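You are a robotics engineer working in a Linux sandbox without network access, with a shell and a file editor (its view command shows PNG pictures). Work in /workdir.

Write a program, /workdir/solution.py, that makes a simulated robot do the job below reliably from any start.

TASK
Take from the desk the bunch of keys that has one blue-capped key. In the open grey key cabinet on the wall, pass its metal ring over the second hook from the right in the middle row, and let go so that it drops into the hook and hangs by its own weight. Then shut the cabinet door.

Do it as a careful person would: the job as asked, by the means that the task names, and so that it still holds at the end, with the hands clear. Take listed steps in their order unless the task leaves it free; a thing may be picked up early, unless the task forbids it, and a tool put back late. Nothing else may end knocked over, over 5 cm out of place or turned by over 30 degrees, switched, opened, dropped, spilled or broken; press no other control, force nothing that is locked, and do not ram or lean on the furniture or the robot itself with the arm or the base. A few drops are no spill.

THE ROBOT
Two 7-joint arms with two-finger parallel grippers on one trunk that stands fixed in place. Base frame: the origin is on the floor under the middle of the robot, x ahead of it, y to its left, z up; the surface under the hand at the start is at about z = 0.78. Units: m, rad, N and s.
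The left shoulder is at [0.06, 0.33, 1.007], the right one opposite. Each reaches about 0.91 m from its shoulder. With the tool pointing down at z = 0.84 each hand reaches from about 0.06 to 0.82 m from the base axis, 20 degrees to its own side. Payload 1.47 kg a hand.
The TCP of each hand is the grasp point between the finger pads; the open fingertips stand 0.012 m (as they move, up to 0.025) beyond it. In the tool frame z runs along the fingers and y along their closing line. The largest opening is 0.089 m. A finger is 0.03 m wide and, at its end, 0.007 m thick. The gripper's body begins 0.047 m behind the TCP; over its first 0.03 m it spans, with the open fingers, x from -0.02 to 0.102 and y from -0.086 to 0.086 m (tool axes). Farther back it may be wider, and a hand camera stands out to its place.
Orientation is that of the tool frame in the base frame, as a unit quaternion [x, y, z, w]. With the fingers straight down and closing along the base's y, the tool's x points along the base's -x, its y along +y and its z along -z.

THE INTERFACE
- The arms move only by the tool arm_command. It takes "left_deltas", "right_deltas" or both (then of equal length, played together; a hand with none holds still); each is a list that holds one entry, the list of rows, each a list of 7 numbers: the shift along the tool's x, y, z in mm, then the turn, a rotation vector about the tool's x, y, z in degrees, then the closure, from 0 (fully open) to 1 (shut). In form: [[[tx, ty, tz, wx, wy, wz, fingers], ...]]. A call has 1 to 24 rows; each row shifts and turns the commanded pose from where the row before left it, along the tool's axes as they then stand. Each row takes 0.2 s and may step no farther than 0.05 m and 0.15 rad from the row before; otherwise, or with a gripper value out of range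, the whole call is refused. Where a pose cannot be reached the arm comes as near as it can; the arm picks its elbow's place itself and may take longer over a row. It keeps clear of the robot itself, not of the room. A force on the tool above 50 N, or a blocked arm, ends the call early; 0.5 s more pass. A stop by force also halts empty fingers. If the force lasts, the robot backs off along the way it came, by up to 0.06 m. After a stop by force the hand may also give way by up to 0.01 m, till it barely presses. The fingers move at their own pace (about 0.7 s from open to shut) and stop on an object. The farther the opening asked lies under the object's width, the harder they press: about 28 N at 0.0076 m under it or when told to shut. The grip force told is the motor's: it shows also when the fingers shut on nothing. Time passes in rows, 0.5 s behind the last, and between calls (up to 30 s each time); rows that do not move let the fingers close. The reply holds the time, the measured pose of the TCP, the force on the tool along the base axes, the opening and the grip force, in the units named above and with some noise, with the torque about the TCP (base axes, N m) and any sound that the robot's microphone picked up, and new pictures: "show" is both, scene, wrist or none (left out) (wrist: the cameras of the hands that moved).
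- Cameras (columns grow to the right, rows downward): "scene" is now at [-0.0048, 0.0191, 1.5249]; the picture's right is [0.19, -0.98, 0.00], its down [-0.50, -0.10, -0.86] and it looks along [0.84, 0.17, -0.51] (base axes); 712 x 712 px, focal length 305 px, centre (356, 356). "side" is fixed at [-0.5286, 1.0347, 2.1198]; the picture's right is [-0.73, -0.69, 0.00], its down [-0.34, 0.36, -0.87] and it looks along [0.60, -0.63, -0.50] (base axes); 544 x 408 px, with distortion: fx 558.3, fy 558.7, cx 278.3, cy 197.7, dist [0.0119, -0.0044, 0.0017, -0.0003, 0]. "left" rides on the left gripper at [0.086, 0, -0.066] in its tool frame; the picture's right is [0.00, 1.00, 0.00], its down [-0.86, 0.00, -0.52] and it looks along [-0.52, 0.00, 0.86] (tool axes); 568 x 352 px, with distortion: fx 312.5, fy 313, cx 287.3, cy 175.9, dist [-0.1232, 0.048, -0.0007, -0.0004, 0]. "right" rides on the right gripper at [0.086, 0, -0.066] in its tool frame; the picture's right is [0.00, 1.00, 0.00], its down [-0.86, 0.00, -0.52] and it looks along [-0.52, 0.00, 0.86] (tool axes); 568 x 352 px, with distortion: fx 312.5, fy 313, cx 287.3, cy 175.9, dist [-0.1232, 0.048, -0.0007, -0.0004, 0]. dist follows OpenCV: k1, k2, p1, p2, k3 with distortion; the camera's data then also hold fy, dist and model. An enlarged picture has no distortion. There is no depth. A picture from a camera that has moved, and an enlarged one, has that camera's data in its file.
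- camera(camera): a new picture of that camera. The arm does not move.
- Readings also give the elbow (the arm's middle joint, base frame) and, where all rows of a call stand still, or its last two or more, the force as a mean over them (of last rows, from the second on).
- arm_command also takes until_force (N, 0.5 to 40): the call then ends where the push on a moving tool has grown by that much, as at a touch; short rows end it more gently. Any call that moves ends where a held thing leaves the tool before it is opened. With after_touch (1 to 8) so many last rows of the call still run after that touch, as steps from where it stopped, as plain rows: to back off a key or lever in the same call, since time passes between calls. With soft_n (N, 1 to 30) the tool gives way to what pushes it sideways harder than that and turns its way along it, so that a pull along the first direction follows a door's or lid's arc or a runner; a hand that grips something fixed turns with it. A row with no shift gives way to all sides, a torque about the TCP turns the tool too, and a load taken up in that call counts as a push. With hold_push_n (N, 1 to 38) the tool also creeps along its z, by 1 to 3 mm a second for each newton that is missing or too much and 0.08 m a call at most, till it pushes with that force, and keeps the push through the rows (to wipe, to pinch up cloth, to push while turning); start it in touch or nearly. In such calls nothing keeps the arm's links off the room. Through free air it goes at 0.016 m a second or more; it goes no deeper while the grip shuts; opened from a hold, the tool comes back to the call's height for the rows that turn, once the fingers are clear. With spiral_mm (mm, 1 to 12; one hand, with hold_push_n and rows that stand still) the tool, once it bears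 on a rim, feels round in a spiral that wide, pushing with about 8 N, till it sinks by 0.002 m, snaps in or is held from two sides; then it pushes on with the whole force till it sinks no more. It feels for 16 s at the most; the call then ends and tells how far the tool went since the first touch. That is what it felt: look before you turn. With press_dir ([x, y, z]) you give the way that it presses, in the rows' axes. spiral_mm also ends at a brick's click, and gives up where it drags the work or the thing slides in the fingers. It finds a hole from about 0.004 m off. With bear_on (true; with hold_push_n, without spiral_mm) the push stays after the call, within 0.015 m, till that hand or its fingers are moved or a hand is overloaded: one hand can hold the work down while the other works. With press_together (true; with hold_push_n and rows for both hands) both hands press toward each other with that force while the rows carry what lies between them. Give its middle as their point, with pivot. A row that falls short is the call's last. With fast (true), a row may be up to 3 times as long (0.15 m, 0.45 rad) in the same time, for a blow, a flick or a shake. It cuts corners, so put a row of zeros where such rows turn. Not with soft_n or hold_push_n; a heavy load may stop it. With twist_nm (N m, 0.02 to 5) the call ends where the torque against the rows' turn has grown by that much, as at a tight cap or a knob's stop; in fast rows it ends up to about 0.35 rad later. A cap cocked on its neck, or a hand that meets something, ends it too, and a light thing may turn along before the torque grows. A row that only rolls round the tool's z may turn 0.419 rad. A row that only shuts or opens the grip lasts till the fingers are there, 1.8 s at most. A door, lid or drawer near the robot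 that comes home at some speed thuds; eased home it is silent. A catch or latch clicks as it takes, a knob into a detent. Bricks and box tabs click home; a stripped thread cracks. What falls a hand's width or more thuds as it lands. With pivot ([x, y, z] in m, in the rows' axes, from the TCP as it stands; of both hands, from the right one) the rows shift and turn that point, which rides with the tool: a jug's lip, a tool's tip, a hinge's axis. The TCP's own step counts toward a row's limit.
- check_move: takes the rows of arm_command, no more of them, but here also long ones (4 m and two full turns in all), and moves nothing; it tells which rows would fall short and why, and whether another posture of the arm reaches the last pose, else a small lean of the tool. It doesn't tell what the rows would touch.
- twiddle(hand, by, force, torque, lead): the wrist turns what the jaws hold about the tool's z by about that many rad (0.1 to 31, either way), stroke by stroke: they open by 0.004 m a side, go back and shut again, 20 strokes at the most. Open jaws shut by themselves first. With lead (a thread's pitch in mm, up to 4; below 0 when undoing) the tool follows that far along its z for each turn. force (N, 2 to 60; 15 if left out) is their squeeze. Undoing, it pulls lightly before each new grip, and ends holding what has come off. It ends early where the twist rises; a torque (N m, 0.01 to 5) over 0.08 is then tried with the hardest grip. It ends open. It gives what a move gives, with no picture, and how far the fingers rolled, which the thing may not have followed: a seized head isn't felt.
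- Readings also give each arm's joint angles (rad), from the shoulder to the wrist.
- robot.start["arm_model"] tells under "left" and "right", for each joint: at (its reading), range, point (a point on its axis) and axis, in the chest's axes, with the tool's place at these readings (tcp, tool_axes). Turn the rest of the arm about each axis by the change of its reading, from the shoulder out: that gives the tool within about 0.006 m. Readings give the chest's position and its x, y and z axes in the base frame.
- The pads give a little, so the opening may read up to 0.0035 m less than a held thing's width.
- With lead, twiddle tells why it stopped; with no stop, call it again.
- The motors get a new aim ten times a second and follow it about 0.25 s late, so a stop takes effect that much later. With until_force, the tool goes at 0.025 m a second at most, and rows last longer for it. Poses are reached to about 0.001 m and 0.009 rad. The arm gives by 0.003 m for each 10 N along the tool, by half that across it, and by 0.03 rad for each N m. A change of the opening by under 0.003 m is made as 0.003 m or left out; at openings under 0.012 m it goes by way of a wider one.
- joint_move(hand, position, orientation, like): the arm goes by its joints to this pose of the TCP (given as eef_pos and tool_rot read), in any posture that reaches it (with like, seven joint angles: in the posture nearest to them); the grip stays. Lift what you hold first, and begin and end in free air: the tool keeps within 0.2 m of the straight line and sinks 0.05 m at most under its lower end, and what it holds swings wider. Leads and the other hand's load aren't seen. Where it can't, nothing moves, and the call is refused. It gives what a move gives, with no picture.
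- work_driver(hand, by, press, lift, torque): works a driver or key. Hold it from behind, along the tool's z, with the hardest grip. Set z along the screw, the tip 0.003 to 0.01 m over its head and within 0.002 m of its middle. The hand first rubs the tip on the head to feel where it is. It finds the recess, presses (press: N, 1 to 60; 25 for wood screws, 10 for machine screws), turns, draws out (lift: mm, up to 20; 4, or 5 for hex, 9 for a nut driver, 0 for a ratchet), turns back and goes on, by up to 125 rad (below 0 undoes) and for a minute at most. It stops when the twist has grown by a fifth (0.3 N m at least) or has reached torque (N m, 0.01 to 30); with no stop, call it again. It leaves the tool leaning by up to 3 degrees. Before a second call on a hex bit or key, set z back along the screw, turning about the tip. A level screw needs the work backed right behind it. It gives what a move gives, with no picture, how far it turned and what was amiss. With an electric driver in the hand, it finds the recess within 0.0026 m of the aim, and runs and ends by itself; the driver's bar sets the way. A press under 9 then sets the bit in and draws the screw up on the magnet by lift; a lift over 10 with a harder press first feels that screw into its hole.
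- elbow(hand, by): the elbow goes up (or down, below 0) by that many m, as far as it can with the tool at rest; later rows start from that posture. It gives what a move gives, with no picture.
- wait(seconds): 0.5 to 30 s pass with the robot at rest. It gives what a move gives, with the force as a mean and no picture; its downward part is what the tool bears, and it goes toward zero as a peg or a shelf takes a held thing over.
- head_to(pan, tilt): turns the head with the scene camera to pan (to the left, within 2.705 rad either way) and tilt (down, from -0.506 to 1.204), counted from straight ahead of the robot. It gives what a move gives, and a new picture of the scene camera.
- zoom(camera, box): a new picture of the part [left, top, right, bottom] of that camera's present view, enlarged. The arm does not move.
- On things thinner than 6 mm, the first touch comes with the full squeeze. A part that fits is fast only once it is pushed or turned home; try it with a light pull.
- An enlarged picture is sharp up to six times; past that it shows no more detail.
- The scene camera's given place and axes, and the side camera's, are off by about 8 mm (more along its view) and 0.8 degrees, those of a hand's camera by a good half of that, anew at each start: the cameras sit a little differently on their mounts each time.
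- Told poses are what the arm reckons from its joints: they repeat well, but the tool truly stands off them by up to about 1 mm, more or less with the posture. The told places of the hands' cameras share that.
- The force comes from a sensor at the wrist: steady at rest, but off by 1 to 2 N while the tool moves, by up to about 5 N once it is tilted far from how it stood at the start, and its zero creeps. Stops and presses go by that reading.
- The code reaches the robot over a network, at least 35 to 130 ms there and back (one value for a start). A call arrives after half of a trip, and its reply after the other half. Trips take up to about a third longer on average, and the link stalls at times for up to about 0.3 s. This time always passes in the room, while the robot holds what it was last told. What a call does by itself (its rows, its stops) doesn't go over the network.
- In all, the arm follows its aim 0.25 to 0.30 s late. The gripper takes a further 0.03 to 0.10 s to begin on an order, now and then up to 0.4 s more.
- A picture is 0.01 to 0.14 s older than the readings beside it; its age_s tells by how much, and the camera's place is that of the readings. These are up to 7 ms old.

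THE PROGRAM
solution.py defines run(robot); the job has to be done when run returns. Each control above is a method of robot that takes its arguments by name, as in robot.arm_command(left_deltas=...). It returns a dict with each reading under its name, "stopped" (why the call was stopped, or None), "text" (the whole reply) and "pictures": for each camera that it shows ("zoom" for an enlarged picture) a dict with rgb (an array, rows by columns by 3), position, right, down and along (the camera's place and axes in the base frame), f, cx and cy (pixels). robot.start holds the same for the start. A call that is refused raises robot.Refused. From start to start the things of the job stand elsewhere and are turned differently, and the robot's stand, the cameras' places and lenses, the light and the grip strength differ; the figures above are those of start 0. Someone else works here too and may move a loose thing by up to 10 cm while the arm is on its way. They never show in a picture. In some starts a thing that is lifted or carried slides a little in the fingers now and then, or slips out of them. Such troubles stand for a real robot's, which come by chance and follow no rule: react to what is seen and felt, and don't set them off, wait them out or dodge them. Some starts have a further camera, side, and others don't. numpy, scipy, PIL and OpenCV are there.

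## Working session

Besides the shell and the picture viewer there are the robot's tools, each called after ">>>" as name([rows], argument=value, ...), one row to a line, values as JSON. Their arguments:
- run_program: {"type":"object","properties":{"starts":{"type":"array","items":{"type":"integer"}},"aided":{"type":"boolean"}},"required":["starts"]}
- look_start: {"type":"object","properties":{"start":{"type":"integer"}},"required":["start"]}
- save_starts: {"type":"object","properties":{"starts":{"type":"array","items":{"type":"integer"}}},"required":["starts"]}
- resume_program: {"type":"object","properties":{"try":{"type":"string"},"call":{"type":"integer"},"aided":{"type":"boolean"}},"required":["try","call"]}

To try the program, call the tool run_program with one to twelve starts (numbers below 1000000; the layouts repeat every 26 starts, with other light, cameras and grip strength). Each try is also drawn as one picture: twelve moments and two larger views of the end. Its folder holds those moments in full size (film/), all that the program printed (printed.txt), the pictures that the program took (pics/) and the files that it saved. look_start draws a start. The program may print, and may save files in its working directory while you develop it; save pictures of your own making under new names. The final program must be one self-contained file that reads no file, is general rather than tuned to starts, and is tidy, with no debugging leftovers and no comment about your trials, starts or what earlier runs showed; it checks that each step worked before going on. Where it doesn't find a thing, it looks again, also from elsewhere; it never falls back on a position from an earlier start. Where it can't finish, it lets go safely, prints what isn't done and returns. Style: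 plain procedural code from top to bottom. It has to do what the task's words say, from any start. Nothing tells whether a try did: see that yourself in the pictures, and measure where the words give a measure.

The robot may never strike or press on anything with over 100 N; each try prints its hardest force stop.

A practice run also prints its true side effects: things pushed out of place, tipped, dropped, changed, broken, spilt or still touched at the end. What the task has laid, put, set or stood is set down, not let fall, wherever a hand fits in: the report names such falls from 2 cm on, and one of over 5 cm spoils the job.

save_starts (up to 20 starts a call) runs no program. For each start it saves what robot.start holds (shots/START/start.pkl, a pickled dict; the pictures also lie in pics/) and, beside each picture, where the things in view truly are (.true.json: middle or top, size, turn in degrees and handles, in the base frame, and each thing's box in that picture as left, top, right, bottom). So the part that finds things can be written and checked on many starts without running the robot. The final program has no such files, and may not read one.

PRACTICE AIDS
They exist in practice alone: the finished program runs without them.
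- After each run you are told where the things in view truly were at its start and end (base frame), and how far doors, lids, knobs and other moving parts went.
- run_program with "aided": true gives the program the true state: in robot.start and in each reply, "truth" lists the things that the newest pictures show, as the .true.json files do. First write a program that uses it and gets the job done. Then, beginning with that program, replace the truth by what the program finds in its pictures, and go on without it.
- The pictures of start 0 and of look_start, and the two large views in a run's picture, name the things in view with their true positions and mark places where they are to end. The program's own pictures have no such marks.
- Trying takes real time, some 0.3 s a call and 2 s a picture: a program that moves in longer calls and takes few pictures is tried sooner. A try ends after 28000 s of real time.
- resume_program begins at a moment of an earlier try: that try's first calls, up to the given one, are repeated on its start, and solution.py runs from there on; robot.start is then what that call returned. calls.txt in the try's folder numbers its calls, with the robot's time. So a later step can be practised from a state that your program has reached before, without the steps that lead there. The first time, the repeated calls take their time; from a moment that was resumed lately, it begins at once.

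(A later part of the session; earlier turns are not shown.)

>>> run_program(starts=[13,14,15,16,17,18,19,20,21,22,23,24])

```text
start 13: the program ran to its end; ended at 151 s after 82 calls; force stops 0; side effects: none; picture: runs/027_start13/film.png
truly, at the start (base frame, m): bunch of keys middle [0.468, -0.023, 0.783], turned 118.0 degrees; middle fourth key hook top [0.816, -0.053, 1.388], turned -90.0 degrees; key cabinet door middle [0.613, 0.18, 1.38], turned to 105.0 degrees (shut 0.0, open 105.0); alarm test key middle [0.405, 0.302, 0.806], slid to -0.0 (shut 0.0, open 0.002); alarm battery flap middle [0.457, 0.33, 0.805], turned to -0.0 degrees (shut 0.0, open 110.0); right code wheel middle [0.763, 0.39, 1.308], turned to 0.0 degrees (shut 0.0, open 300.0); carbon monoxide alarm middle [0.425, 0.33, 0.792], turned -90.0 degrees
truly, at the end (base frame, m): bunch of keys middle [0.815, -0.053, 1.357], turned 174.0 degrees; middle fourth key hook top [0.816, -0.053, 1.388], turned -90.0 degrees; key cabinet door middle [0.768, -0.001, 1.38], turned to -0.0 degrees (shut 0.0, open 105.0); pen middle [0.41, 0.5, 0.785], turned -20.0 degrees; new key card middle [0.42, -0.48, 0.781], turned -82.0 degrees; key card middle [0.39, -0.34, 0.781], turned -104.0 degrees; alarm test key middle [0.405, 0.302, 0.806], slid to -0.0 (shut 0.0, open 0.002); carbon monoxide alarm middle [0.425, 0.33, 0.792], turned -90.0 degrees; alarm battery flap middle [0.457, 0.33, 0.805], turned to -0.0 degrees (shut 0.0, open 110.0); mug middle [0.378, -0.774, 0.896], turned -130.0 degrees; alkaline battery middle [0.449, 0.328, 0.791], turned -90.0 degrees; guest registration card middle [0.42, 0.66, 0.78], turned -86.0 degrees; erase key middle [0.566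, -0.486, 0.804], slid to -0.0 (shut 0.0, open 0.002)
truly, parts that move: key cabinet door turns from 0 (shut) to 105 (open) degrees: 105 at the start, -0 to 105 on the way, -0 at the end; alarm test key slides from 0 (shut) to 2 (open) mm: -0 at the start, -0 to -0 on the way, -0 at the end; alarm battery flap turns from 0 (shut) to 110 (open) degrees: -0 at the start, -0 to -0 on the way, -0 at the end; right code wheel turns from 0 (shut) to 300 (open) degrees: 0 at the start, 0 to 0 on the way, 0 at the end; terminal C key slides from 0 (shut) to 2 (open) mm: -0 at the start, -0 to -0 on the way, -0 at the end; terminal 0 key slides from 0 (shut) to 2 (open) mm: -0 at the start, -0 to -0 on the way, -0 at the end; terminal OK key slides from 0 (shut) to 2 (open) mm: -0 at the start, -0 to -0 on the way, -0 at the end; terminal 7 key slides from 0 (shut) to 2 (open) mm: -0 at the start, -0 to -0 on the way, -0 at the end
Done: the keys hang on their hook and the cabinet door is shut.

start 14: the program ran to its end; ended at 106 s after 57 calls; force stops 0; side effects: none; picture: runs/027_start14/film.png
truly, at the start (base frame, m): bunch of keys middle [0.385, 0.119, 0.783], turned -84.0 degrees; middle fourth key hook top [0.816, -0.003, 1.388], turned -90.0 degrees; key cabinet door middle [0.613, 0.23, 1.38], turned to 105.0 degrees (shut 0.0, open 105.0); alarm test key middle [0.405, 0.352, 0.806], slid to -0.0 (shut 0.0, open 0.002); alarm battery flap middle [0.457, 0.38, 0.805], turned to -0.0 degrees (shut 0.0, open 110.0)
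truly, at the end (base frame, m): bunch of keys middle [0.814, -0.003, 1.358], turned 133.0 degrees; middle fourth key hook top [0.816, -0.003, 1.388], turned -90.0 degrees; key cabinet door middle [0.768, 0.049, 1.38], turned to -0.0 degrees (shut 0.0, open 105.0); alarm test key middle [0.405, 0.352, 0.806], slid to -0.0 (shut 0.0, open 0.002); mug middle [0.378, -0.724, 0.896], turned -130.0 degrees; carbon monoxide alarm middle [0.425, 0.38, 0.792], turned -90.0 degrees; new key card middle [0.42, -0.43, 0.781], turned -82.0 degrees; pen middle [0.41, 0.55, 0.785], turned -20.0 degrees; alarm battery flap middle [0.457, 0.38, 0.805], turned to -0.0 degrees (shut 0.0, open 110.0); alkaline battery middle [0.449, 0.378, 0.791], turned -90.0 degrees; erase key middle [0.566, -0.436, 0.804], slid to -0.0 (shut 0.0, open 0.002); kettle lid middle [0.601, -0.735, 1.065], turned to -0.0 degrees (shut 0.0, open 82.0)
truly, parts that move: key cabinet door turns from 0 (shut) to 105 (open) degrees: 105 at the start, -0 to 105 on the way, -0 at the end; alarm test key slides from 0 (shut) to 2 (open) mm: -0 at the start, -0 to -0 on the way, -0 at the end; alarm battery flap turns from 0 (shut) to 110 (open) degrees: -0 at the start, -0 to -0 on the way, -0 at the end; terminal 0 key slides from 0 (shut) to 2 (open) mm: -0 at the start, -0 to -0 on the way, -0 at the end; terminal C key slides from 0 (shut) to 2 (open) mm: -0 at the start, -0 to -0 on the way, -0 at the end; terminal OK key slides from 0 (shut) to 2 (open) mm: -0 at the start, -0 to -0 on the way, -0 at the end; terminal 8 key slides from 0 (shut) to 2 (open) mm: -0 at the start, -0 to -0 on the way, -0 at the end; terminal 7 key slides from 0 (shut) to 2 (open) mm: -0 at the start, -0 to -0 on the way, -0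 at the end
Done: the keys hang on their hook and the cabinet door is shut.

start 15: the program ran to its end; ended at 145 s after 82 calls; force stops 0; side effects: none; picture: runs/027_start15/film.png
truly, at the start (base frame, m): bunch of keys middle [0.3, -0.059, 0.783], turned 103.0 degrees; middle fourth key hook top [0.766, -0.153, 1.388], turned -90.0 degrees; key cabinet door middle [0.563, 0.08, 1.38], turned to 105.0 degrees (shut 0.0, open 105.0); middle code wheel middle [0.713, 0.35, 1.308], turned to 0.0 degrees (shut 0.0, open 300.0); right code wheel middle [0.713, 0.29, 1.308], turned to 0.0 degrees (shut 0.0, open 300.0); key safe door middle [0.723, 0.349, 1.283], turned to 0.0 degrees (shut 0.0, open 110.0); left code wheel middle [0.713, 0.41, 1.308], turned to 0.0 degrees (shut 0.0, open 300.0); terminal OK key middle [0.449, -0.279, 0.816], slid to -0.0 (shut 0.0, open 0.002); terminal 0 key middle [0.449, -0.25, 0.816], slid to -0.0 (shut 0.0, open 0.002); terminal 9 key middle [0.474, -0.279, 0.816], slid to -0.0 (shut 0.0, open 0.002); alarm battery flap middle [0.407, 0.23, 0.805], turned to -0.0 degrees (shut 0.0, open 110.0); alarm test key middle [0.355, 0.202, 0.806], slid to -0.0 (shut 0.0, open 0.002); terminal C key middle [0.449, -0.221, 0.816], slid to -0.0 (shut 0.0, open 0.002); terminal 8 key middle [0.474, -0.25, 0.816], slid to -0.0 (shut 0.0, open 0.002)
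truly, at the end (base frame, m): bunch of keys middle [0.768, -0.154, 1.357], turned -177.0 degrees; middle fourth key hook top [0.766, -0.153, 1.388], turned -90.0 degrees; key cabinet door middle [0.718, -0.101, 1.38], turned to -0.0 degrees (shut 0.0, open 105.0); key card middle [0.34, -0.44, 0.781], turned -104.0 degrees; pen middle [0.36, 0.4, 0.785], turned -20.0 degrees; guest registration card middle [0.37, 0.56, 0.78], turned -86.0 degrees; new key card middle [0.37, -0.58, 0.781], turned -82.0 degrees; terminal OK key middle [0.449, -0.279, 0.816], slid to -0.0 (shut 0.0, open 0.002); terminal 9 key middle [0.474, -0.279, 0.816], slid to -0.0 (shut 0.0, open 0.002); terminal 0 key middle [0.449, -0.25, 0.816], slid to -0.0 (shut 0.0, open 0.002); carbon monoxide alarm middle [0.375, 0.23, 0.792], turned -90.0 degrees; alarm battery flap middle [0.407, 0.23, 0.805], turned to -0.0 degrees (shut 0.0, open 110.0); alarm test key middle [0.355, 0.202, 0.806], slid to -0.0 (shut 0.0, open 0.002); erase key middle [0.516, -0.586, 0.804], slid to -0.0 (shut 0.0, open 0.002); terminal 6 key middle [0.499, -0.279, 0.816], slid to -0.0 (shut 0.0, open 0.002); alkaline battery middle [0.399, 0.228, 0.791], turned -90.0 degrees
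truly, parts that move: key cabinet door turns from 0 (shut) to 105 (open) degrees: 105 at the start, -0 to 105 on the way, -0 at the end; middle code wheel turns from 0 (shut) to 300 (open) degrees: 0 at the start, 0 to 0 on the way, 0 at the end; right code wheel turns from 0 (shut) to 300 (open) degrees: 0 at the start, 0 to 0 on the way, 0 at the end; key safe door turns from 0 (shut) to 110 (open) degrees: 0 at the start, 0 to 0 on the way, 0 at the end; left code wheel turns from 0 (shut) to 300 (open) degrees: 0 at the start, 0 to 0 on the way, 0 at the end; terminal OK key slides from 0 (shut) to 2 (open) mm: -0 at the start, -0 to -0 on the way, -0 at the end; terminal 0 key slides from 0 (shut) to 2 (open) mm: -0 at the start, -0 to -0 on the way, -0 at the end; terminal 9 key slides from 0 (shut) to 2 (open) mm: -0 at the start, -0 to -0 on the way, -0 at the end
Done: the keys hang on their hook and the cabinet door is shut.

start 16: the program ran to its end; ended at 110 s after 59 calls; force stops 0; side effects: none; picture: runs/027_start16/film.png
truly, at the start (base frame, m): bunch of keys middle [0.44, -0.268, 0.783], turned -73.0 degrees; middle fourth key hook top [0.766, -0.053, 1.388], turned -90.0 degrees; key cabinet door middle [0.563, 0.18, 1.38], turned to 105.0 degrees (shut 0.0, open 105.0); right code wheel middle [0.713, 0.39, 1.308], turned to 0.0 degrees (shut 0.0, open 300.0); middle code wheel middle [0.713, 0.45, 1.308], turned to 0.0 degrees (shut 0.0, open 300.0); key safe door middle [0.723, 0.449, 1.283], turned to 0.0 degrees (shut 0.0, open 110.0); alarm test key middle [0.355, 0.302, 0.806], slid to -0.0 (shut 0.0, open 0.002); alarm battery flap middle [0.407, 0.33, 0.805], turned to -0.0 degrees (shut 0.0, open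 110.0); left code wheel middle [0.713, 0.51, 1.308], turned to 0.0 degrees (shut 0.0, open 300.0); carbon monoxide alarm middle [0.375, 0.33, 0.792], turned -90.0 degrees; alkaline battery middle [0.399, 0.328, 0.791], turned -90.0 degrees; key card middle [0.34, -0.34, 0.781], turned -104.0 degrees
truly, at the end (base frame, m): bunch of keys middle [0.765, -0.053, 1.358], turned -3.0 degrees; middle fourth key hook top [0.766, -0.053, 1.388], turned -90.0 degrees; key cabinet door middle [0.718, -0.001, 1.38], turned to -0.0 degrees (shut 0.0, open 105.0); pen middle [0.36, 0.5, 0.785], turned -20.0 degrees; new key card middle [0.37, -0.48, 0.781], turned -82.0 degrees; alarm test key middle [0.355, 0.302, 0.806], slid to -0.0 (shut 0.0, open 0.002); carbon monoxide alarm middle [0.375, 0.33, 0.792], turned -90.0 degrees; key card middle [0.34, -0.34, 0.781], turned -104.0 degrees; alarm battery flap middle [0.407, 0.33, 0.805], turned to -0.0 degrees (shut 0.0, open 110.0); alkaline battery middle [0.399, 0.328, 0.791], turned -90.0 degrees; mug middle [0.328, -0.774, 0.896], turned -130.0 degrees; guest registration card middle [0.37, 0.66, 0.78], turned -86.0 degrees; erase key middle [0.516, -0.486, 0.804], slid to -0.0 (shut 0.0, open 0.002); write key middle [0.55, -0.486, 0.804], slid to -0.0 (shut 0.0, open 0.002); kettle lid middle [0.551, -0.785, 1.065], turned to -0.0 degrees (shut 0.0, open 82.0); nights dial middle [0.615, -0.47, 0.857], turned to 0.0 degrees (shut 0.0, open 200.0)
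truly, parts that move: key cabinet door turns from 0 (shut) to 105 (open) degrees: 105 at the start, -0 to 105 on the way, -0 at the end; right code wheel turns from 0 (shut) to 300 (open) degrees: 0 at the start, 0 to 0 on the way, 0 at the end; middle code wheel turns from 0 (shut) to 300 (open) degrees: 0 at the start, 0 to 0 on the way, 0 at the end; key safe door turns from 0 (shut) to 110 (open) degrees: 0 at the start, 0 to 0 on the way, 0 at the end; alarm test key slides from 0 (shut) to 2 (open) mm: -0 at the start, -0 to -0 on the way, -0 at the end; alarm battery flap turns from 0 (shut) to 110 (open) degrees: -0 at the start, -0 to -0 on the way, -0 at the end; left code wheel turns from 0 (shut) to 300 (open) degrees: 0 at the start, 0 to 0 on the way, 0 at the end; terminal C key slides from 0 (shut) to 2 (open) mm: -0 at the start, -0 to -0 on the way, -0 at the end
Done: the keys hang on their hook and the cabinet door is shut.

start 17: the program ran to its end; ended at 139 s after 70 calls; force stops 0; side effects: none; picture: runs/027_start17/film.png
truly, at the start (base frame, m): bunch of keys middle [0.351, -0.083, 0.783], turned 69.0 degrees; middle fourth key hook top [0.816, -0.003, 1.388], turned -90.0 degrees; key cabinet door middle [0.613, 0.23, 1.38], turned to 105.0 degrees (shut 0.0, open 105.0); alarm test key middle [0.405, 0.352, 0.806], slid to -0.0 (shut 0.0, open 0.002); alarm battery flap middle [0.457, 0.38, 0.805], turned to -0.0 degrees (shut 0.0, open 110.0)
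truly, at the end (base frame, m): bunch of keys middle [0.818, -0.003, 1.357], turned 141.0 degrees; middle fourth key hook top [0.816, -0.003, 1.388], turned -90.0 degrees; key cabinet door middle [0.768, 0.049, 1.38], turned to -0.0 degrees (shut 0.0, open 105.0); alarm test key middle [0.405, 0.352, 0.806], slid to -0.0 (shut 0.0, open 0.002); mug middle [0.378, -0.724, 0.896], turned -130.0 degrees; carbon monoxide alarm middle [0.425, 0.38, 0.792], turned -90.0 degrees; pen middle [0.41, 0.55, 0.785], turned -20.0 degrees; alarm battery flap middle [0.457, 0.38, 0.805], turned to -0.0 degrees (shut 0.0, open 110.0); new key card middle [0.42, -0.43, 0.781], turned -82.0 degrees; alkaline battery middle [0.449, 0.378, 0.791], turned -90.0 degrees; key card middle [0.39, -0.29, 0.781], turned -104.0 degrees; kettle lid middle [0.601, -0.735, 1.065], turned to -0.0 degrees (shut 0.0, open 82.0); erase key middle [0.566, -0.436, 0.804], slid to -0.0 (shut 0.0, open 0.002); guest registration card middle [0.42, 0.71, 0.78], turned -86.0 degrees
truly, parts that move: key cabinet door turns from 0 (shut) to 105 (open) degrees: 105 at the start, -0 to 105 on the way, -0 at the end; alarm test key slides from 0 (shut) to 2 (open) mm: -0 at the start, -0 to -0 on the way, -0 at the end; alarm battery flap turns from 0 (shut) to 110 (open) degrees: -0 at the start, -0 to -0 on the way, -0 at the end; terminal 0 key slides from 0 (shut) to 2 (open) mm: -0 at the start, -0 to -0 on the way, -0 at the end; terminal OK key slides from 0 (shut) to 2 (open) mm: -0 at the start, -0 to -0 on the way, -0 at the end; terminal C key slides from 0 (shut) to 2 (open) mm: -0 at the start, -0 to -0 on the way, -0 at the end; terminal 8 key slides from 0 (shut) to 2 (open) mm: -0 at the start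, -0 to -0 on the way, -0 at the end; terminal 9 key slides from 0 (shut) to 2 (open) mm: -0 at the start, -0 to -0 on the way, -0 at the end
Done: the keys hang on their hook and the cabinet door is shut.

start 18: the program ran to its end; ended at 135 s after 82 calls; force stops 0; side effects: none; picture: runs/027_start18/film.png
truly, at the start (base frame, m): bunch of keys middle [0.263, -0.076, 0.783], turned -112.0 degrees; middle fourth key hook top [0.766, -0.153, 1.388], turned -90.0 degrees; key cabinet door middle [0.563, 0.08, 1.38], turned to 105.0 degrees (shut 0.0, open 105.0); middle code wheel middle [0.713, 0.35, 1.308], turned to 0.0 degrees (shut 0.0, open 300.0); right code wheel middle [0.713, 0.29, 1.308], turned to 0.0 degrees (shut 0.0, open 300.0); key safe door middle [0.723, 0.349, 1.283], turned to 0.0 degrees (shut 0.0, open 110.0); left code wheel middle [0.713, 0.41, 1.308], turned to 0.0 degrees (shut 0.0, open 300.0); terminal OK key middle [0.449, -0.279, 0.816], slid to -0.0 (shut 0.0, open 0.002); terminal 0 key middle [0.449, -0.25, 0.816], slid to -0.0 (shut 0.0, open 0.002); terminal 9 key middle [0.474, -0.279, 0.816], slid to -0.0 (shut 0.0, open 0.002); alarm battery flap middle [0.407, 0.23, 0.805], turned to -0.0 degrees (shut 0.0, open 110.0); alarm test key middle [0.355, 0.202, 0.806], slid to -0.0 (shut 0.0, open 0.002); terminal C key middle [0.449, -0.221, 0.816], slid to -0.0 (shut 0.0, open 0.002); terminal 8 key middle [0.474, -0.25, 0.816], slid to -0.0 (shut 0.0, open 0.002)
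truly, at the end (base frame, m): bunch of keys middle [0.767, -0.153, 1.357], turned 158.0 degrees; middle fourth key hook top [0.766, -0.153, 1.388], turned -90.0 degrees; key cabinet door middle [0.718, -0.101, 1.38], turned to -0.0 degrees (shut 0.0, open 105.0); key card middle [0.34, -0.44, 0.781], turned -104.0 degrees; pen middle [0.36, 0.4, 0.785], turned -20.0 degrees; guest registration card middle [0.37, 0.56, 0.78], turned -86.0 degrees; new key card middle [0.37, -0.58, 0.781], turned -82.0 degrees; terminal OK key middle [0.449, -0.279, 0.816], slid to -0.0 (shut 0.0, open 0.002); terminal 9 key middle [0.474, -0.279, 0.816], slid to -0.0 (shut 0.0, open 0.002); carbon monoxide alarm middle [0.375, 0.23, 0.792], turned -90.0 degrees; terminal 0 key middle [0.449, -0.25, 0.816], slid to -0.0 (shut 0.0, open 0.002); alarm battery flap middle [0.407, 0.23, 0.805], turned to -0.0 degrees (shut 0.0, open 110.0); alarm test key middle [0.355, 0.202, 0.806], slid to -0.0 (shut 0.0, open 0.002); alkaline battery middle [0.399, 0.228, 0.791], turned -90.0 degrees; erase key middle [0.516, -0.586, 0.804], slid to -0.0 (shut 0.0, open 0.002); terminal 8 key middle [0.474, -0.25, 0.816], slid to -0.0 (shut 0.0, open 0.002)
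truly, parts that move: key cabinet door turns from 0 (shut) to 105 (open) degrees: 105 at the start, -0 to 105 on the way, -0 at the end; middle code wheel turns from 0 (shut) to 300 (open) degrees: 0 at the start, 0 to 0 on the way, 0 at the end; right code wheel turns from 0 (shut) to 300 (open) degrees: 0 at the start, 0 to 0 on the way, 0 at the end; key safe door turns from 0 (shut) to 110 (open) degrees: 0 at the start, 0 to 0 on the way, 0 at the end; left code wheel turns from 0 (shut) to 300 (open) degrees: 0 at the start, 0 to 0 on the way, 0 at the end; terminal OK key slides from 0 (shut) to 2 (open) mm: -0 at the start, -0 to -0 on the way, -0 at the end; terminal 0 key slides from 0 (shut) to 2 (open) mm: -0 at the start, -0 to -0 on the way, -0 at the end; terminal 9 key slides from 0 (shut) to 2 (open) mm: -0 at the start, -0 to -0 on the way, -0 at the end
Done: the keys hang on their hook and the cabinet door is shut.

start 19: the program ran to its end; ended at 104 s after 61 calls; force stops 0; side effects: none; picture: runs/027_start19/film.png
truly, at the start (base frame, m): bunch of keys middle [0.368, -0.076, 0.783], turned -45.0 degrees; middle fourth key hook top [0.766, -0.003, 1.388], turned -90.0 degrees; key cabinet door middle [0.563, 0.23, 1.38], turned to 105.0 degrees (shut 0.0, open 105.0); right code wheel middle [0.713, 0.44, 1.308], turned to 0.0 degrees (shut 0.0, open 300.0); alarm test key middle [0.355, 0.352, 0.806], slid to -0.0 (shut 0.0, open 0.002); middle code wheel middle [0.713, 0.5, 1.308], turned to 0.0 degrees (shut 0.0, open 300.0); key safe door middle [0.723, 0.499, 1.283], turned to 0.0 degrees (shut 0.0, open 110.0); alarm battery flap middle [0.407, 0.38, 0.805], turned to -0.0 degrees (shut 0.0, open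 110.0); carbon monoxide alarm middle [0.375, 0.38, 0.792], turned -90.0 degrees; alkaline battery middle [0.399, 0.378, 0.791], turned -90.0 degrees
truly, at the end (base frame, m): bunch of keys middle [0.765, -0.003, 1.358], turned 163.0 degrees; middle fourth key hook top [0.766, -0.003, 1.388], turned -90.0 degrees; key cabinet door middle [0.718, 0.049, 1.38], turned to -0.0 degrees (shut 0.0, open 105.0); alarm test key middle [0.355, 0.352, 0.806], slid to -0.0 (shut 0.0, open 0.002); mug middle [0.328, -0.724, 0.896], turned -130.0 degrees; carbon monoxide alarm middle [0.375, 0.38, 0.792], turned -90.0 degrees; alarm battery flap middle [0.407, 0.38, 0.805], turned to -0.0 degrees (shut 0.0, open 110.0); new key card middle [0.37, -0.43, 0.781], turned -82.0 degrees; pen middle [0.36, 0.55, 0.785], turned -20.0 degrees; alkaline battery middle [0.399, 0.378, 0.791], turned -90.0 degrees; key card middle [0.34, -0.29, 0.781], turned -104.0 degrees; kettle lid middle [0.551, -0.735, 1.065], turned to -0.0 degrees (shut 0.0, open 82.0); erase key middle [0.516, -0.436, 0.804], slid to -0.0 (shut 0.0, open 0.002); write key middle [0.55, -0.436, 0.804], slid to -0.0 (shut 0.0, open 0.002); guest registration card middle [0.37, 0.71, 0.78], turned -86.0 degrees; nights dial middle [0.615, -0.42, 0.857], turned to 0.0 degrees (shut 0.0, open 200.0)
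truly, parts that move: key cabinet door turns from 0 (shut) to 105 (open) degrees: 105 at the start, -0 to 105 on the way, -0 at the end; right code wheel turns from 0 (shut) to 300 (open) degrees: 0 at the start, 0 to 0 on the way, 0 at the end; alarm test key slides from 0 (shut) to 2 (open) mm: -0 at the start, -0 to -0 on the way, -0 at the end; middle code wheel turns from 0 (shut) to 300 (open) degrees: 0 at the start, 0 to 0 on the way, 0 at the end; key safe door turns from 0 (shut) to 110 (open) degrees: 0 at the start, 0 to 0 on the way, 0 at the end; alarm battery flap turns from 0 (shut) to 110 (open) degrees: -0 at the start, -0 to -0 on the way, -0 at the end; terminal 0 key slides from 0 (shut) to 2 (open) mm: -0 at the start, -0 to -0 on the way, -0 at the end; terminal OK key slides from 0 (shut) to 2 (open) mm: -0 at the start, -0 to -0 on the way, -0 at the end
Done: the keys hang on their hook and the cabinet door is shut.

start 20: the program ran to its end; ended at 108 s after 59 calls; force stops 0; side effects: none; picture: runs/027_start20/film.png
truly, at the start (base frame, m): bunch of keys middle [0.359, 0.015, 0.783], turned -9.0 degrees; middle fourth key hook top [0.816, 0.047, 1.388], turned -90.0 degrees; key cabinet door middle [0.613, 0.28, 1.38], turned to 105.0 degrees (shut 0.0, open 105.0); alarm test key middle [0.405, 0.402, 0.806], slid to -0.0 (shut 0.0, open 0.002)
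truly, at the end (base frame, m): bunch of keys middle [0.816, 0.047, 1.358], turned 147.0 degrees; middle fourth key hook top [0.816, 0.047, 1.388], turned -90.0 degrees; key cabinet door middle [0.768, 0.099, 1.38], turned to -0.0 degrees (shut 0.0, open 105.0); mug middle [0.378, -0.674, 0.896], turned -130.0 degrees; alarm test key middle [0.405, 0.402, 0.806], slid to -0.0 (shut 0.0, open 0.002); carbon monoxide alarm middle [0.425, 0.43, 0.792], turned -90.0 degrees; alarm battery flap middle [0.457, 0.43, 0.805], turned to -0.0 degrees (shut 0.0, open 110.0); alkaline battery middle [0.449, 0.428, 0.791], turned -90.0 degrees; new key card middle [0.42, -0.38, 0.781], turned -82.0 degrees; pen middle [0.41, 0.6, 0.785], turned -20.0 degrees; kettle lid middle [0.601, -0.685, 1.065], turned to -0.0 degrees (shut 0.0, open 82.0); key card middle [0.39, -0.24, 0.781], turned -104.0 degrees; tea bag middle [0.39, -0.77, 0.854], turned -75.0 degrees; kettle switch middle [0.503, -0.737, 0.888], turned to 0.0 degrees (shut 0.0, open 14.0); erase key middle [0.566, -0.386, 0.804], slid to -0.0 (shut 0.0, open 0.002)
truly, parts that move: key cabinet door turns from 0 (shut) to 105 (open) degrees: 105 at the start, -0 to 105 on the way, -0 at the end; alarm test key slides from 0 (shut) to 2 (open) mm: -0 at the start, -0 to -0 on the way, -0 at the end; alarm battery flap turns from 0 (shut) to 110 (open) degrees: -0 at the start, -0 to -0 on the way, -0 at the end; terminal OK key slides from 0 (shut) to 2 (open) mm: -0 at the start, -0 to -0 on the way, -0 at the end; terminal 0 key slides from 0 (shut) to 2 (open) mm: -0 at the start, -0 to -0 on the way, -0 at the end; terminal C key slides from 0 (shut) to 2 (open) mm: -0 at the start, -0 to -0 on the way, -0 at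 the end; terminal 9 key slides from 0 (shut) to 2 (open) mm: -0 at the start, -0 to -0 on the way, -0 at the end; terminal 8 key slides from 0 (shut) to 2 (open) mm: -0 at the start, -0 to -0 on the way, -0 at the end
Done: the keys hang on their hook and the cabinet door is shut.

start 21: the program ran to its end; ended at 199 s after 98 calls; force stops 0; side effects: none; picture: runs/027_start21/film.png
truly, at the start (base frame, m): bunch of keys middle [0.394, 0.195, 0.783], turned 172.0 degrees; middle fourth key hook top [0.766, -0.003, 1.388], turned -90.0 degrees; key cabinet door middle [0.563, 0.23, 1.38], turned to 105.0 degrees (shut 0.0, open 105.0); right code wheel middle [0.713, 0.44, 1.308], turned to 0.0 degrees (shut 0.0, open 300.0); alarm test key middle [0.355, 0.352, 0.806], slid to -0.0 (shut 0.0, open 0.002); middle code wheel middle [0.713, 0.5, 1.308], turned to 0.0 degrees (shut 0.0, open 300.0); key safe door middle [0.723, 0.499, 1.283], turned to 0.0 degrees (shut 0.0, open 110.0); alarm battery flap middle [0.407, 0.38, 0.805], turned to -0.0 degrees (shut 0.0, open 110.0); carbon monoxide alarm middle [0.375, 0.38, 0.792], turned -90.0 degrees; alkaline battery middle [0.399, 0.378, 0.791], turned -90.0 degrees
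truly, at the end (base frame, m): bunch of keys middle [0.766, -0.003, 1.357], turned 166.0 degrees; middle fourth key hook top [0.766, -0.003, 1.388], turned -90.0 degrees; key cabinet door middle [0.718, 0.049, 1.38], turned to -0.0 degrees (shut 0.0, open 105.0); alarm test key middle [0.355, 0.352, 0.806], slid to -0.0 (shut 0.0, open 0.002); mug middle [0.328, -0.724, 0.896], turned -130.0 degrees; carbon monoxide alarm middle [0.375, 0.38, 0.792], turned -90.0 degrees; new key card middle [0.37, -0.43, 0.781], turned -82.0 degrees; alarm battery flap middle [0.407, 0.38, 0.805], turned to -0.0 degrees (shut 0.0, open 110.0); pen middle [0.36, 0.55, 0.785], turned -20.0 degrees; key card middle [0.34, -0.29, 0.781], turned -104.0 degrees; kettle lid middle [0.551, -0.735, 1.065], turned to -0.0 degrees (shut 0.0, open 82.0); erase key middle [0.516, -0.436, 0.804], slid to -0.0 (shut 0.0, open 0.002); write key middle [0.55, -0.436, 0.804], slid to -0.0 (shut 0.0, open 0.002); guest registration card middle [0.37, 0.71, 0.78], turned -86.0 degrees; nights dial middle [0.615, -0.42, 0.857], turned to 0.0 degrees (shut 0.0, open 200.0); kettle switch middle [0.453, -0.787, 0.888], turned to 0.0 degrees (shut 0.0, open 14.0)
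truly, parts that move: key cabinet door turns from 0 (shut) to 105 (open) degrees: 105 at the start, -0 to 105 on the way, -0 at the end; right code wheel turns from 0 (shut) to 300 (open) degrees: 0 at the start, 0 to 0 on the way, 0 at the end; alarm test key slides from 0 (shut) to 2 (open) mm: -0 at the start, -0 to -0 on the way, -0 at the end; middle code wheel turns from 0 (shut) to 300 (open) degrees: 0 at the start, 0 to 0 on the way, 0 at the end; key safe door turns from 0 (shut) to 110 (open) degrees: 0 at the start, 0 to 0 on the way, 0 at the end; alarm battery flap turns from 0 (shut) to 110 (open) degrees: -0 at the start, -0 to -0 on the way, -0 at the end; terminal 0 key slides from 0 (shut) to 2 (open) mm: -0 at the start, -0 to -0 on the way, -0 at the end; terminal C key slides from 0 (shut) to 2 (open) mm: -0 at the start, -0 to -0 on the way, -0 at the end
Done: the keys hang on their hook and the cabinet door is shut.

start 22: the program ran to its end; ended at 123 s after 68 calls; force stops 0; side effects: none; picture: runs/027_start22/film.png
truly, at the start (base frame, m): bunch of keys middle [0.316, -0.25, 0.783], turned 159.0 degrees; middle fourth key hook top [0.766, -0.153, 1.388], turned -90.0 degrees; key cabinet door middle [0.563, 0.08, 1.38], turned to 105.0 degrees (shut 0.0, open 105.0); middle code wheel middle [0.713, 0.35, 1.308], turned to 0.0 degrees (shut 0.0, open 300.0); right code wheel middle [0.713, 0.29, 1.308], turned to 0.0 degrees (shut 0.0, open 300.0); key safe door middle [0.723, 0.349, 1.283], turned to 0.0 degrees (shut 0.0, open 110.0); left code wheel middle [0.713, 0.41, 1.308], turned to 0.0 degrees (shut 0.0, open 300.0); terminal OK key middle [0.449, -0.279, 0.816], slid to -0.0 (shut 0.0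, open 0.002); terminal 0 key middle [0.449, -0.25, 0.816], slid to -0.0 (shut 0.0, open 0.002); terminal 9 key middle [0.474, -0.279, 0.816], slid to -0.0 (shut 0.0, open 0.002); alarm battery flap middle [0.407, 0.23, 0.805], turned to -0.0 degrees (shut 0.0, open 110.0); alarm test key middle [0.355, 0.202, 0.806], slid to -0.0 (shut 0.0, open 0.002); terminal C key middle [0.449, -0.221, 0.816], slid to -0.0 (shut 0.0, open 0.002); terminal 8 key middle [0.474, -0.25, 0.816], slid to -0.0 (shut 0.0, open 0.002)
truly, at the end (base frame, m): bunch of keys middle [0.763, -0.153, 1.358], turned 172.0 degrees; middle fourth key hook top [0.766, -0.153, 1.388], turned -90.0 degrees; key cabinet door middle [0.718, -0.101, 1.38], turned to -0.0 degrees (shut 0.0, open 105.0); key card middle [0.34, -0.44, 0.781], turned -104.0 degrees; pen middle [0.36, 0.4, 0.785], turned -20.0 degrees; guest registration card middle [0.37, 0.56, 0.78], turned -86.0 degrees; new key card middle [0.37, -0.58, 0.781], turned -82.0 degrees; terminal OK key middle [0.449, -0.279, 0.816], slid to -0.0 (shut 0.0, open 0.002); terminal 9 key middle [0.474, -0.279, 0.816], slid to -0.0 (shut 0.0, open 0.002); carbon monoxide alarm middle [0.375, 0.23, 0.792], turned -90.0 degrees; terminal 0 key middle [0.449, -0.25, 0.816], slid to -0.0 (shut 0.0, open 0.002); alarm battery flap middle [0.407, 0.23, 0.805], turned to -0.0 degrees (shut 0.0, open 110.0); alarm test key middle [0.355, 0.202, 0.806], slid to -0.0 (shut 0.0, open 0.002); alkaline battery middle [0.399, 0.228, 0.791], turned -90.0 degrees; erase key middle [0.516, -0.586, 0.804], slid to -0.0 (shut 0.0, open 0.002); terminal 8 key middle [0.474, -0.25, 0.816], slid to -0.0 (shut 0.0, open 0.002)
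truly, parts that move: key cabinet door turns from 0 (shut) to 105 (open) degrees: 105 at the start, -0 to 105 on the way, -0 at the end; middle code wheel turns from 0 (shut) to 300 (open) degrees: 0 at the start, 0 to 0 on the way, 0 at the end; right code wheel turns from 0 (shut) to 300 (open) degrees: 0 at the start, 0 to 0 on the way, 0 at the end; key safe door turns from 0 (shut) to 110 (open) degrees: 0 at the start, 0 to 0 on the way, 0 at the end; left code wheel turns from 0 (shut) to 300 (open) degrees: 0 at the start, 0 to 0 on the way, 0 at the end; terminal OK key slides from 0 (shut) to 2 (open) mm: -0 at the start, -0 to -0 on the way, -0 at the end; terminal 0 key slides from 0 (shut) to 2 (open) mm: -0 at the start, -0 to -0 on the way, -0 at the end; terminal 9 key slides from 0 (shut) to 2 (open) mm: -0 at the start, -0 to -0 on the way, -0 at the end
Done: the keys hang on their hook and the cabinet door is shut.

start 23: the program ran to its end; ended at 106 s after 59 calls; force stops 0; side effects: none; picture: runs/027_start23/film.png
truly, at the start (base frame, m): bunch of keys middle [0.362, -0.118, 0.783], turned -129.0 degrees; middle fourth key hook top [0.766, 0.047, 1.388], turned -90.0 degrees; key cabinet door middle [0.563, 0.28, 1.38], turned to 105.0 degrees (shut 0.0, open 105.0); alarm test key middle [0.355, 0.402, 0.806], slid to -0.0 (shut 0.0, open 0.002); alarm battery flap middle [0.407, 0.43, 0.805], turned to -0.0 degrees (shut 0.0, open 110.0); printer power key middle [0.565, 0.23, 0.867], slid to -0.0 (shut 0.0, open 0.002)
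truly, at the end (base frame, m): bunch of keys middle [0.764, 0.047, 1.358], turned 133.0 degrees; middle fourth key hook top [0.766, 0.047, 1.388], turned -90.0 degrees; key cabinet door middle [0.718, 0.099, 1.38], turned to -0.0 degrees (shut 0.0, open 105.0); mug middle [0.328, -0.674, 0.896], turned -130.0 degrees; alarm test key middle [0.355, 0.402, 0.806], slid to -0.0 (shut 0.0, open 0.002); carbon monoxide alarm middle [0.375, 0.43, 0.792], turned -90.0 degrees; alarm battery flap middle [0.407, 0.43, 0.805], turned to -0.0 degrees (shut 0.0, open 110.0); alkaline battery middle [0.399, 0.428, 0.791], turned -90.0 degrees; new key card middle [0.37, -0.38, 0.781], turned -82.0 degrees; kettle lid middle [0.551, -0.685, 1.065], turned to -0.0 degrees (shut 0.0, open 82.0); pen middle [0.36, 0.6, 0.785], turned -20.0 degrees; key card middle [0.34, -0.24, 0.781], turned -104.0 degrees; erase key middle [0.516, -0.386, 0.804], slid to -0.0 (shut 0.0, open 0.002); kettle middle [0.55, -0.713, 0.964], turned -90.0 degrees; write key middle [0.55, -0.386, 0.804], slid to -0.0 (shut 0.0, open 0.002); kettle base middle [0.55, -0.682, 0.862], turned -90.0 degrees
truly, parts that move: key cabinet door turns from 0 (shut) to 105 (open) degrees: 105 at the start, -0 to 105 on the way, -0 at the end; alarm test key slides from 0 (shut) to 2 (open) mm: -0 at the start, -0 to -0 on the way, -0 at the end; alarm battery flap turns from 0 (shut) to 110 (open) degrees: -0 at the start, -0 to -0 on the way, -0 at the end; printer power key slides from 0 (shut) to 2 (open) mm: -0 at the start, -0 to -0 on the way, -0 at the end; terminal OK key slides from 0 (shut) to 2 (open) mm: -0 at the start, -0 to -0 on the way, -0 at the end; terminal 0 key slides from 0 (shut) to 2 (open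) mm: -0 at the start, -0 to -0 on the way, -0 at the end; terminal C key slides from 0 (shut) to 2 (open) mm: -0 at the start, -0 to -0 on the way, -0 at the end; terminal 9 key slides from 0 (shut) to 2 (open) mm: -0 at the start, -0 to -0 on the way, -0 at the end
Done: the keys hang on their hook and the cabinet door is shut.

start 24: the program ran to its end; ended at 138 s after 73 calls; force stops 0; side effects: none; picture: runs/027_start24/film.png
truly, at the start (base frame, m): bunch of keys middle [0.345, 0.1, 0.783], turned 106.0 degrees; middle fourth key hook top [0.816, 0.047, 1.388], turned -90.0 degrees; key cabinet door middle [0.613, 0.28, 1.38], turned to 105.0 degrees (shut 0.0, open 105.0); alarm test key middle [0.405, 0.402, 0.806], slid to -0.0 (shut 0.0, open 0.002)
truly, at the end (base frame, m): bunch of keys middle [0.813, 0.046, 1.358], turned -174.0 degrees; middle fourth key hook top [0.816, 0.047, 1.388], turned -90.0 degrees; key cabinet door middle [0.768, 0.099, 1.38], turned to -0.0 degrees (shut 0.0, open 105.0); mug middle [0.378, -0.674, 0.896], turned -130.0 degrees; alarm test key middle [0.405, 0.402, 0.806], slid to -0.0 (shut 0.0, open 0.002); carbon monoxide alarm middle [0.425, 0.43, 0.792], turned -90.0 degrees; alarm battery flap middle [0.457, 0.43, 0.805], turned to -0.0 degrees (shut 0.0, open 110.0); alkaline battery middle [0.449, 0.428, 0.791], turned -90.0 degrees; new key card middle [0.42, -0.38, 0.781], turned -82.0 degrees; pen middle [0.41, 0.6, 0.785], turned -20.0 degrees; kettle lid middle [0.601, -0.685, 1.065], turned to -0.0 degrees (shut 0.0, open 82.0); key card middle [0.39, -0.24, 0.781], turned -104.0 degrees; tea bag middle [0.39, -0.77, 0.854], turned -75.0 degrees; kettle switch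 middle [0.503, -0.737, 0.888], turned to 0.0 degrees (shut 0.0, open 14.0); erase key middle [0.566, -0.386, 0.804], slid to -0.0 (shut 0.0, open 0.002)
truly, parts that move: key cabinet door turns from 0 (shut) to 105 (open) degrees: 105 at the start, -0 to 105 on the way, -0 at the end; alarm test key slides from 0 (shut) to 2 (open) mm: -0 at the start, -0 to -0 on the way, -0 at the end; alarm battery flap turns from 0 (shut) to 110 (open) degrees: -0 at the start, -0 to -0 on the way, -0 at the end; terminal OK key slides from 0 (shut) to 2 (open) mm: -0 at the start, -0 to -0 on the way, -0 at the end; terminal 0 key slides from 0 (shut) to 2 (open) mm: -0 at the start, -0 to -0 on the way, -0 at the end; terminal C key slides from 0 (shut) to 2 (open) mm: -0 at the start, -0 to -0 on the way, -0 at the end; terminal 9 key slides from 0 (shut) to 2 (open) mm: -0 at the start, -0 to -0 on the way, -0 at the end; terminal 8 key slides from 0 (shut) to 2 (open) mm: -0 at the start, -0 to -0 on the way, -0 at the end
Done: the keys hang on their hook and the cabinet door is shut.
```

```bash
cd /workdir && ls runs/027_start21; head -c 1500 runs/027_start21/calls.txt; echo; wc -l runs/027_start21/calls.txt; ls runs/027_start21/pics | head -50 | tr '\n' ' '
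```

```text
calls.txt
film
film.png
pics
printed.txt
solution.py
1 1.3 s head_to
2 4.1 s zoom
3 6.2 s arm_command
4 7.3 s head_to
5 7.5 s zoom
6 9.6 s head_to
7 9.7 s zoom
8 13.2 s head_to
9 13.3 s zoom
10 17.0 s head_to
11 17.1 s zoom
12 20.2 s arm_command
13 25.4 s joint_move
14 25.5 s camera
15 27.7 s arm_command
16 31.1 s arm_command
17 31.2 s camera
18 32.6 s arm_command
19 35.1 s joint_move
20 38.5 s arm_command
21 40.2 s head_to
22 40.4 s zoom
23 43.8 s head_to
24 44.1 s zoom
25 47.9 s head_to
26 48.0 s zoom
27 51.8 s arm_command
28 56.6 s joint_move
29 61.4 s arm_command
30 61.5 s camera
31 67.5 s arm_command
32 71.9 s arm_command
33 73.0 s arm_command
34 74.0 s arm_command
35 75.1 s arm_command
36 76.6 s arm_command
37 77.7 s arm_command
38 81.1 s arm_command
39 84.0 s arm_command
40 89.4 s arm_command
41 90.8 s arm_command
42 92.3 s arm_command
43 93.7 s arm_command
44 97.1 s arm_command
45 98.8 s head_to
46 99.0 s zoom
47 102.7 s arm_command
48 106.8 s joint_move
49 106.9 s camera
50 108.5 s arm_command
51 111.9 s arm_command
52 112.0 s camera
53 113.2 s arm_command
54 115.9 s arm_command
55 116.0 s camera
56 117.5 s arm_command
57 118.8 s arm_command
58 120.2 s arm_command
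59 123.0 s joint_move
60 124.9 s joint_move
61 127.2 s joint_move
62 127.3 s camera
63 130.0 s arm_command
64 130.1 s camera
65 132.5 s arm_command
66 132.6 s camera
67 136.4 s arm_command
68 136.5 s camera
69 140.3 s arm_command
70 141.1 s arm_command
71 142.5 s arm_command
72 145.0 s arm_command
73 146.6 s wait
74 146.7 s camera
75 148.1 s arm_command
76 15
97 runs/027_start21/calls.txt
000_left.json 000_left.png 000_right.json 000_right.png 000_scene.json 000_scene.png 000_side.json 000_side.png 001_scene.json 001_scene.png 002_zoom.json 002_zoom.png 004_scene.json 004_scene.png 005_zoom.json 005_zoom.png 006_scene.json 006_scene.png 007_zoom.json 007_zoom.png 008_scene.json 008_scene.png 009_zoom.json 009_zoom.png 010_scene.json 010_scene.png 011_zoom.json 011_zoom.png 015_right.json 015_right.png 019_right.json 019_right.png 024_scene.json 024_scene.png 025_zoom.json 025_zoom.png 026_scene.json 026_scene.png 027_zoom.json 027_zoom.png 028_scene.json 028_scene.png 029_zoom.json 029_zoom.png 034_left.json 034_left.png 054_scene.json 054_scene.png 055_zoom.json 055_zoom.png 
```

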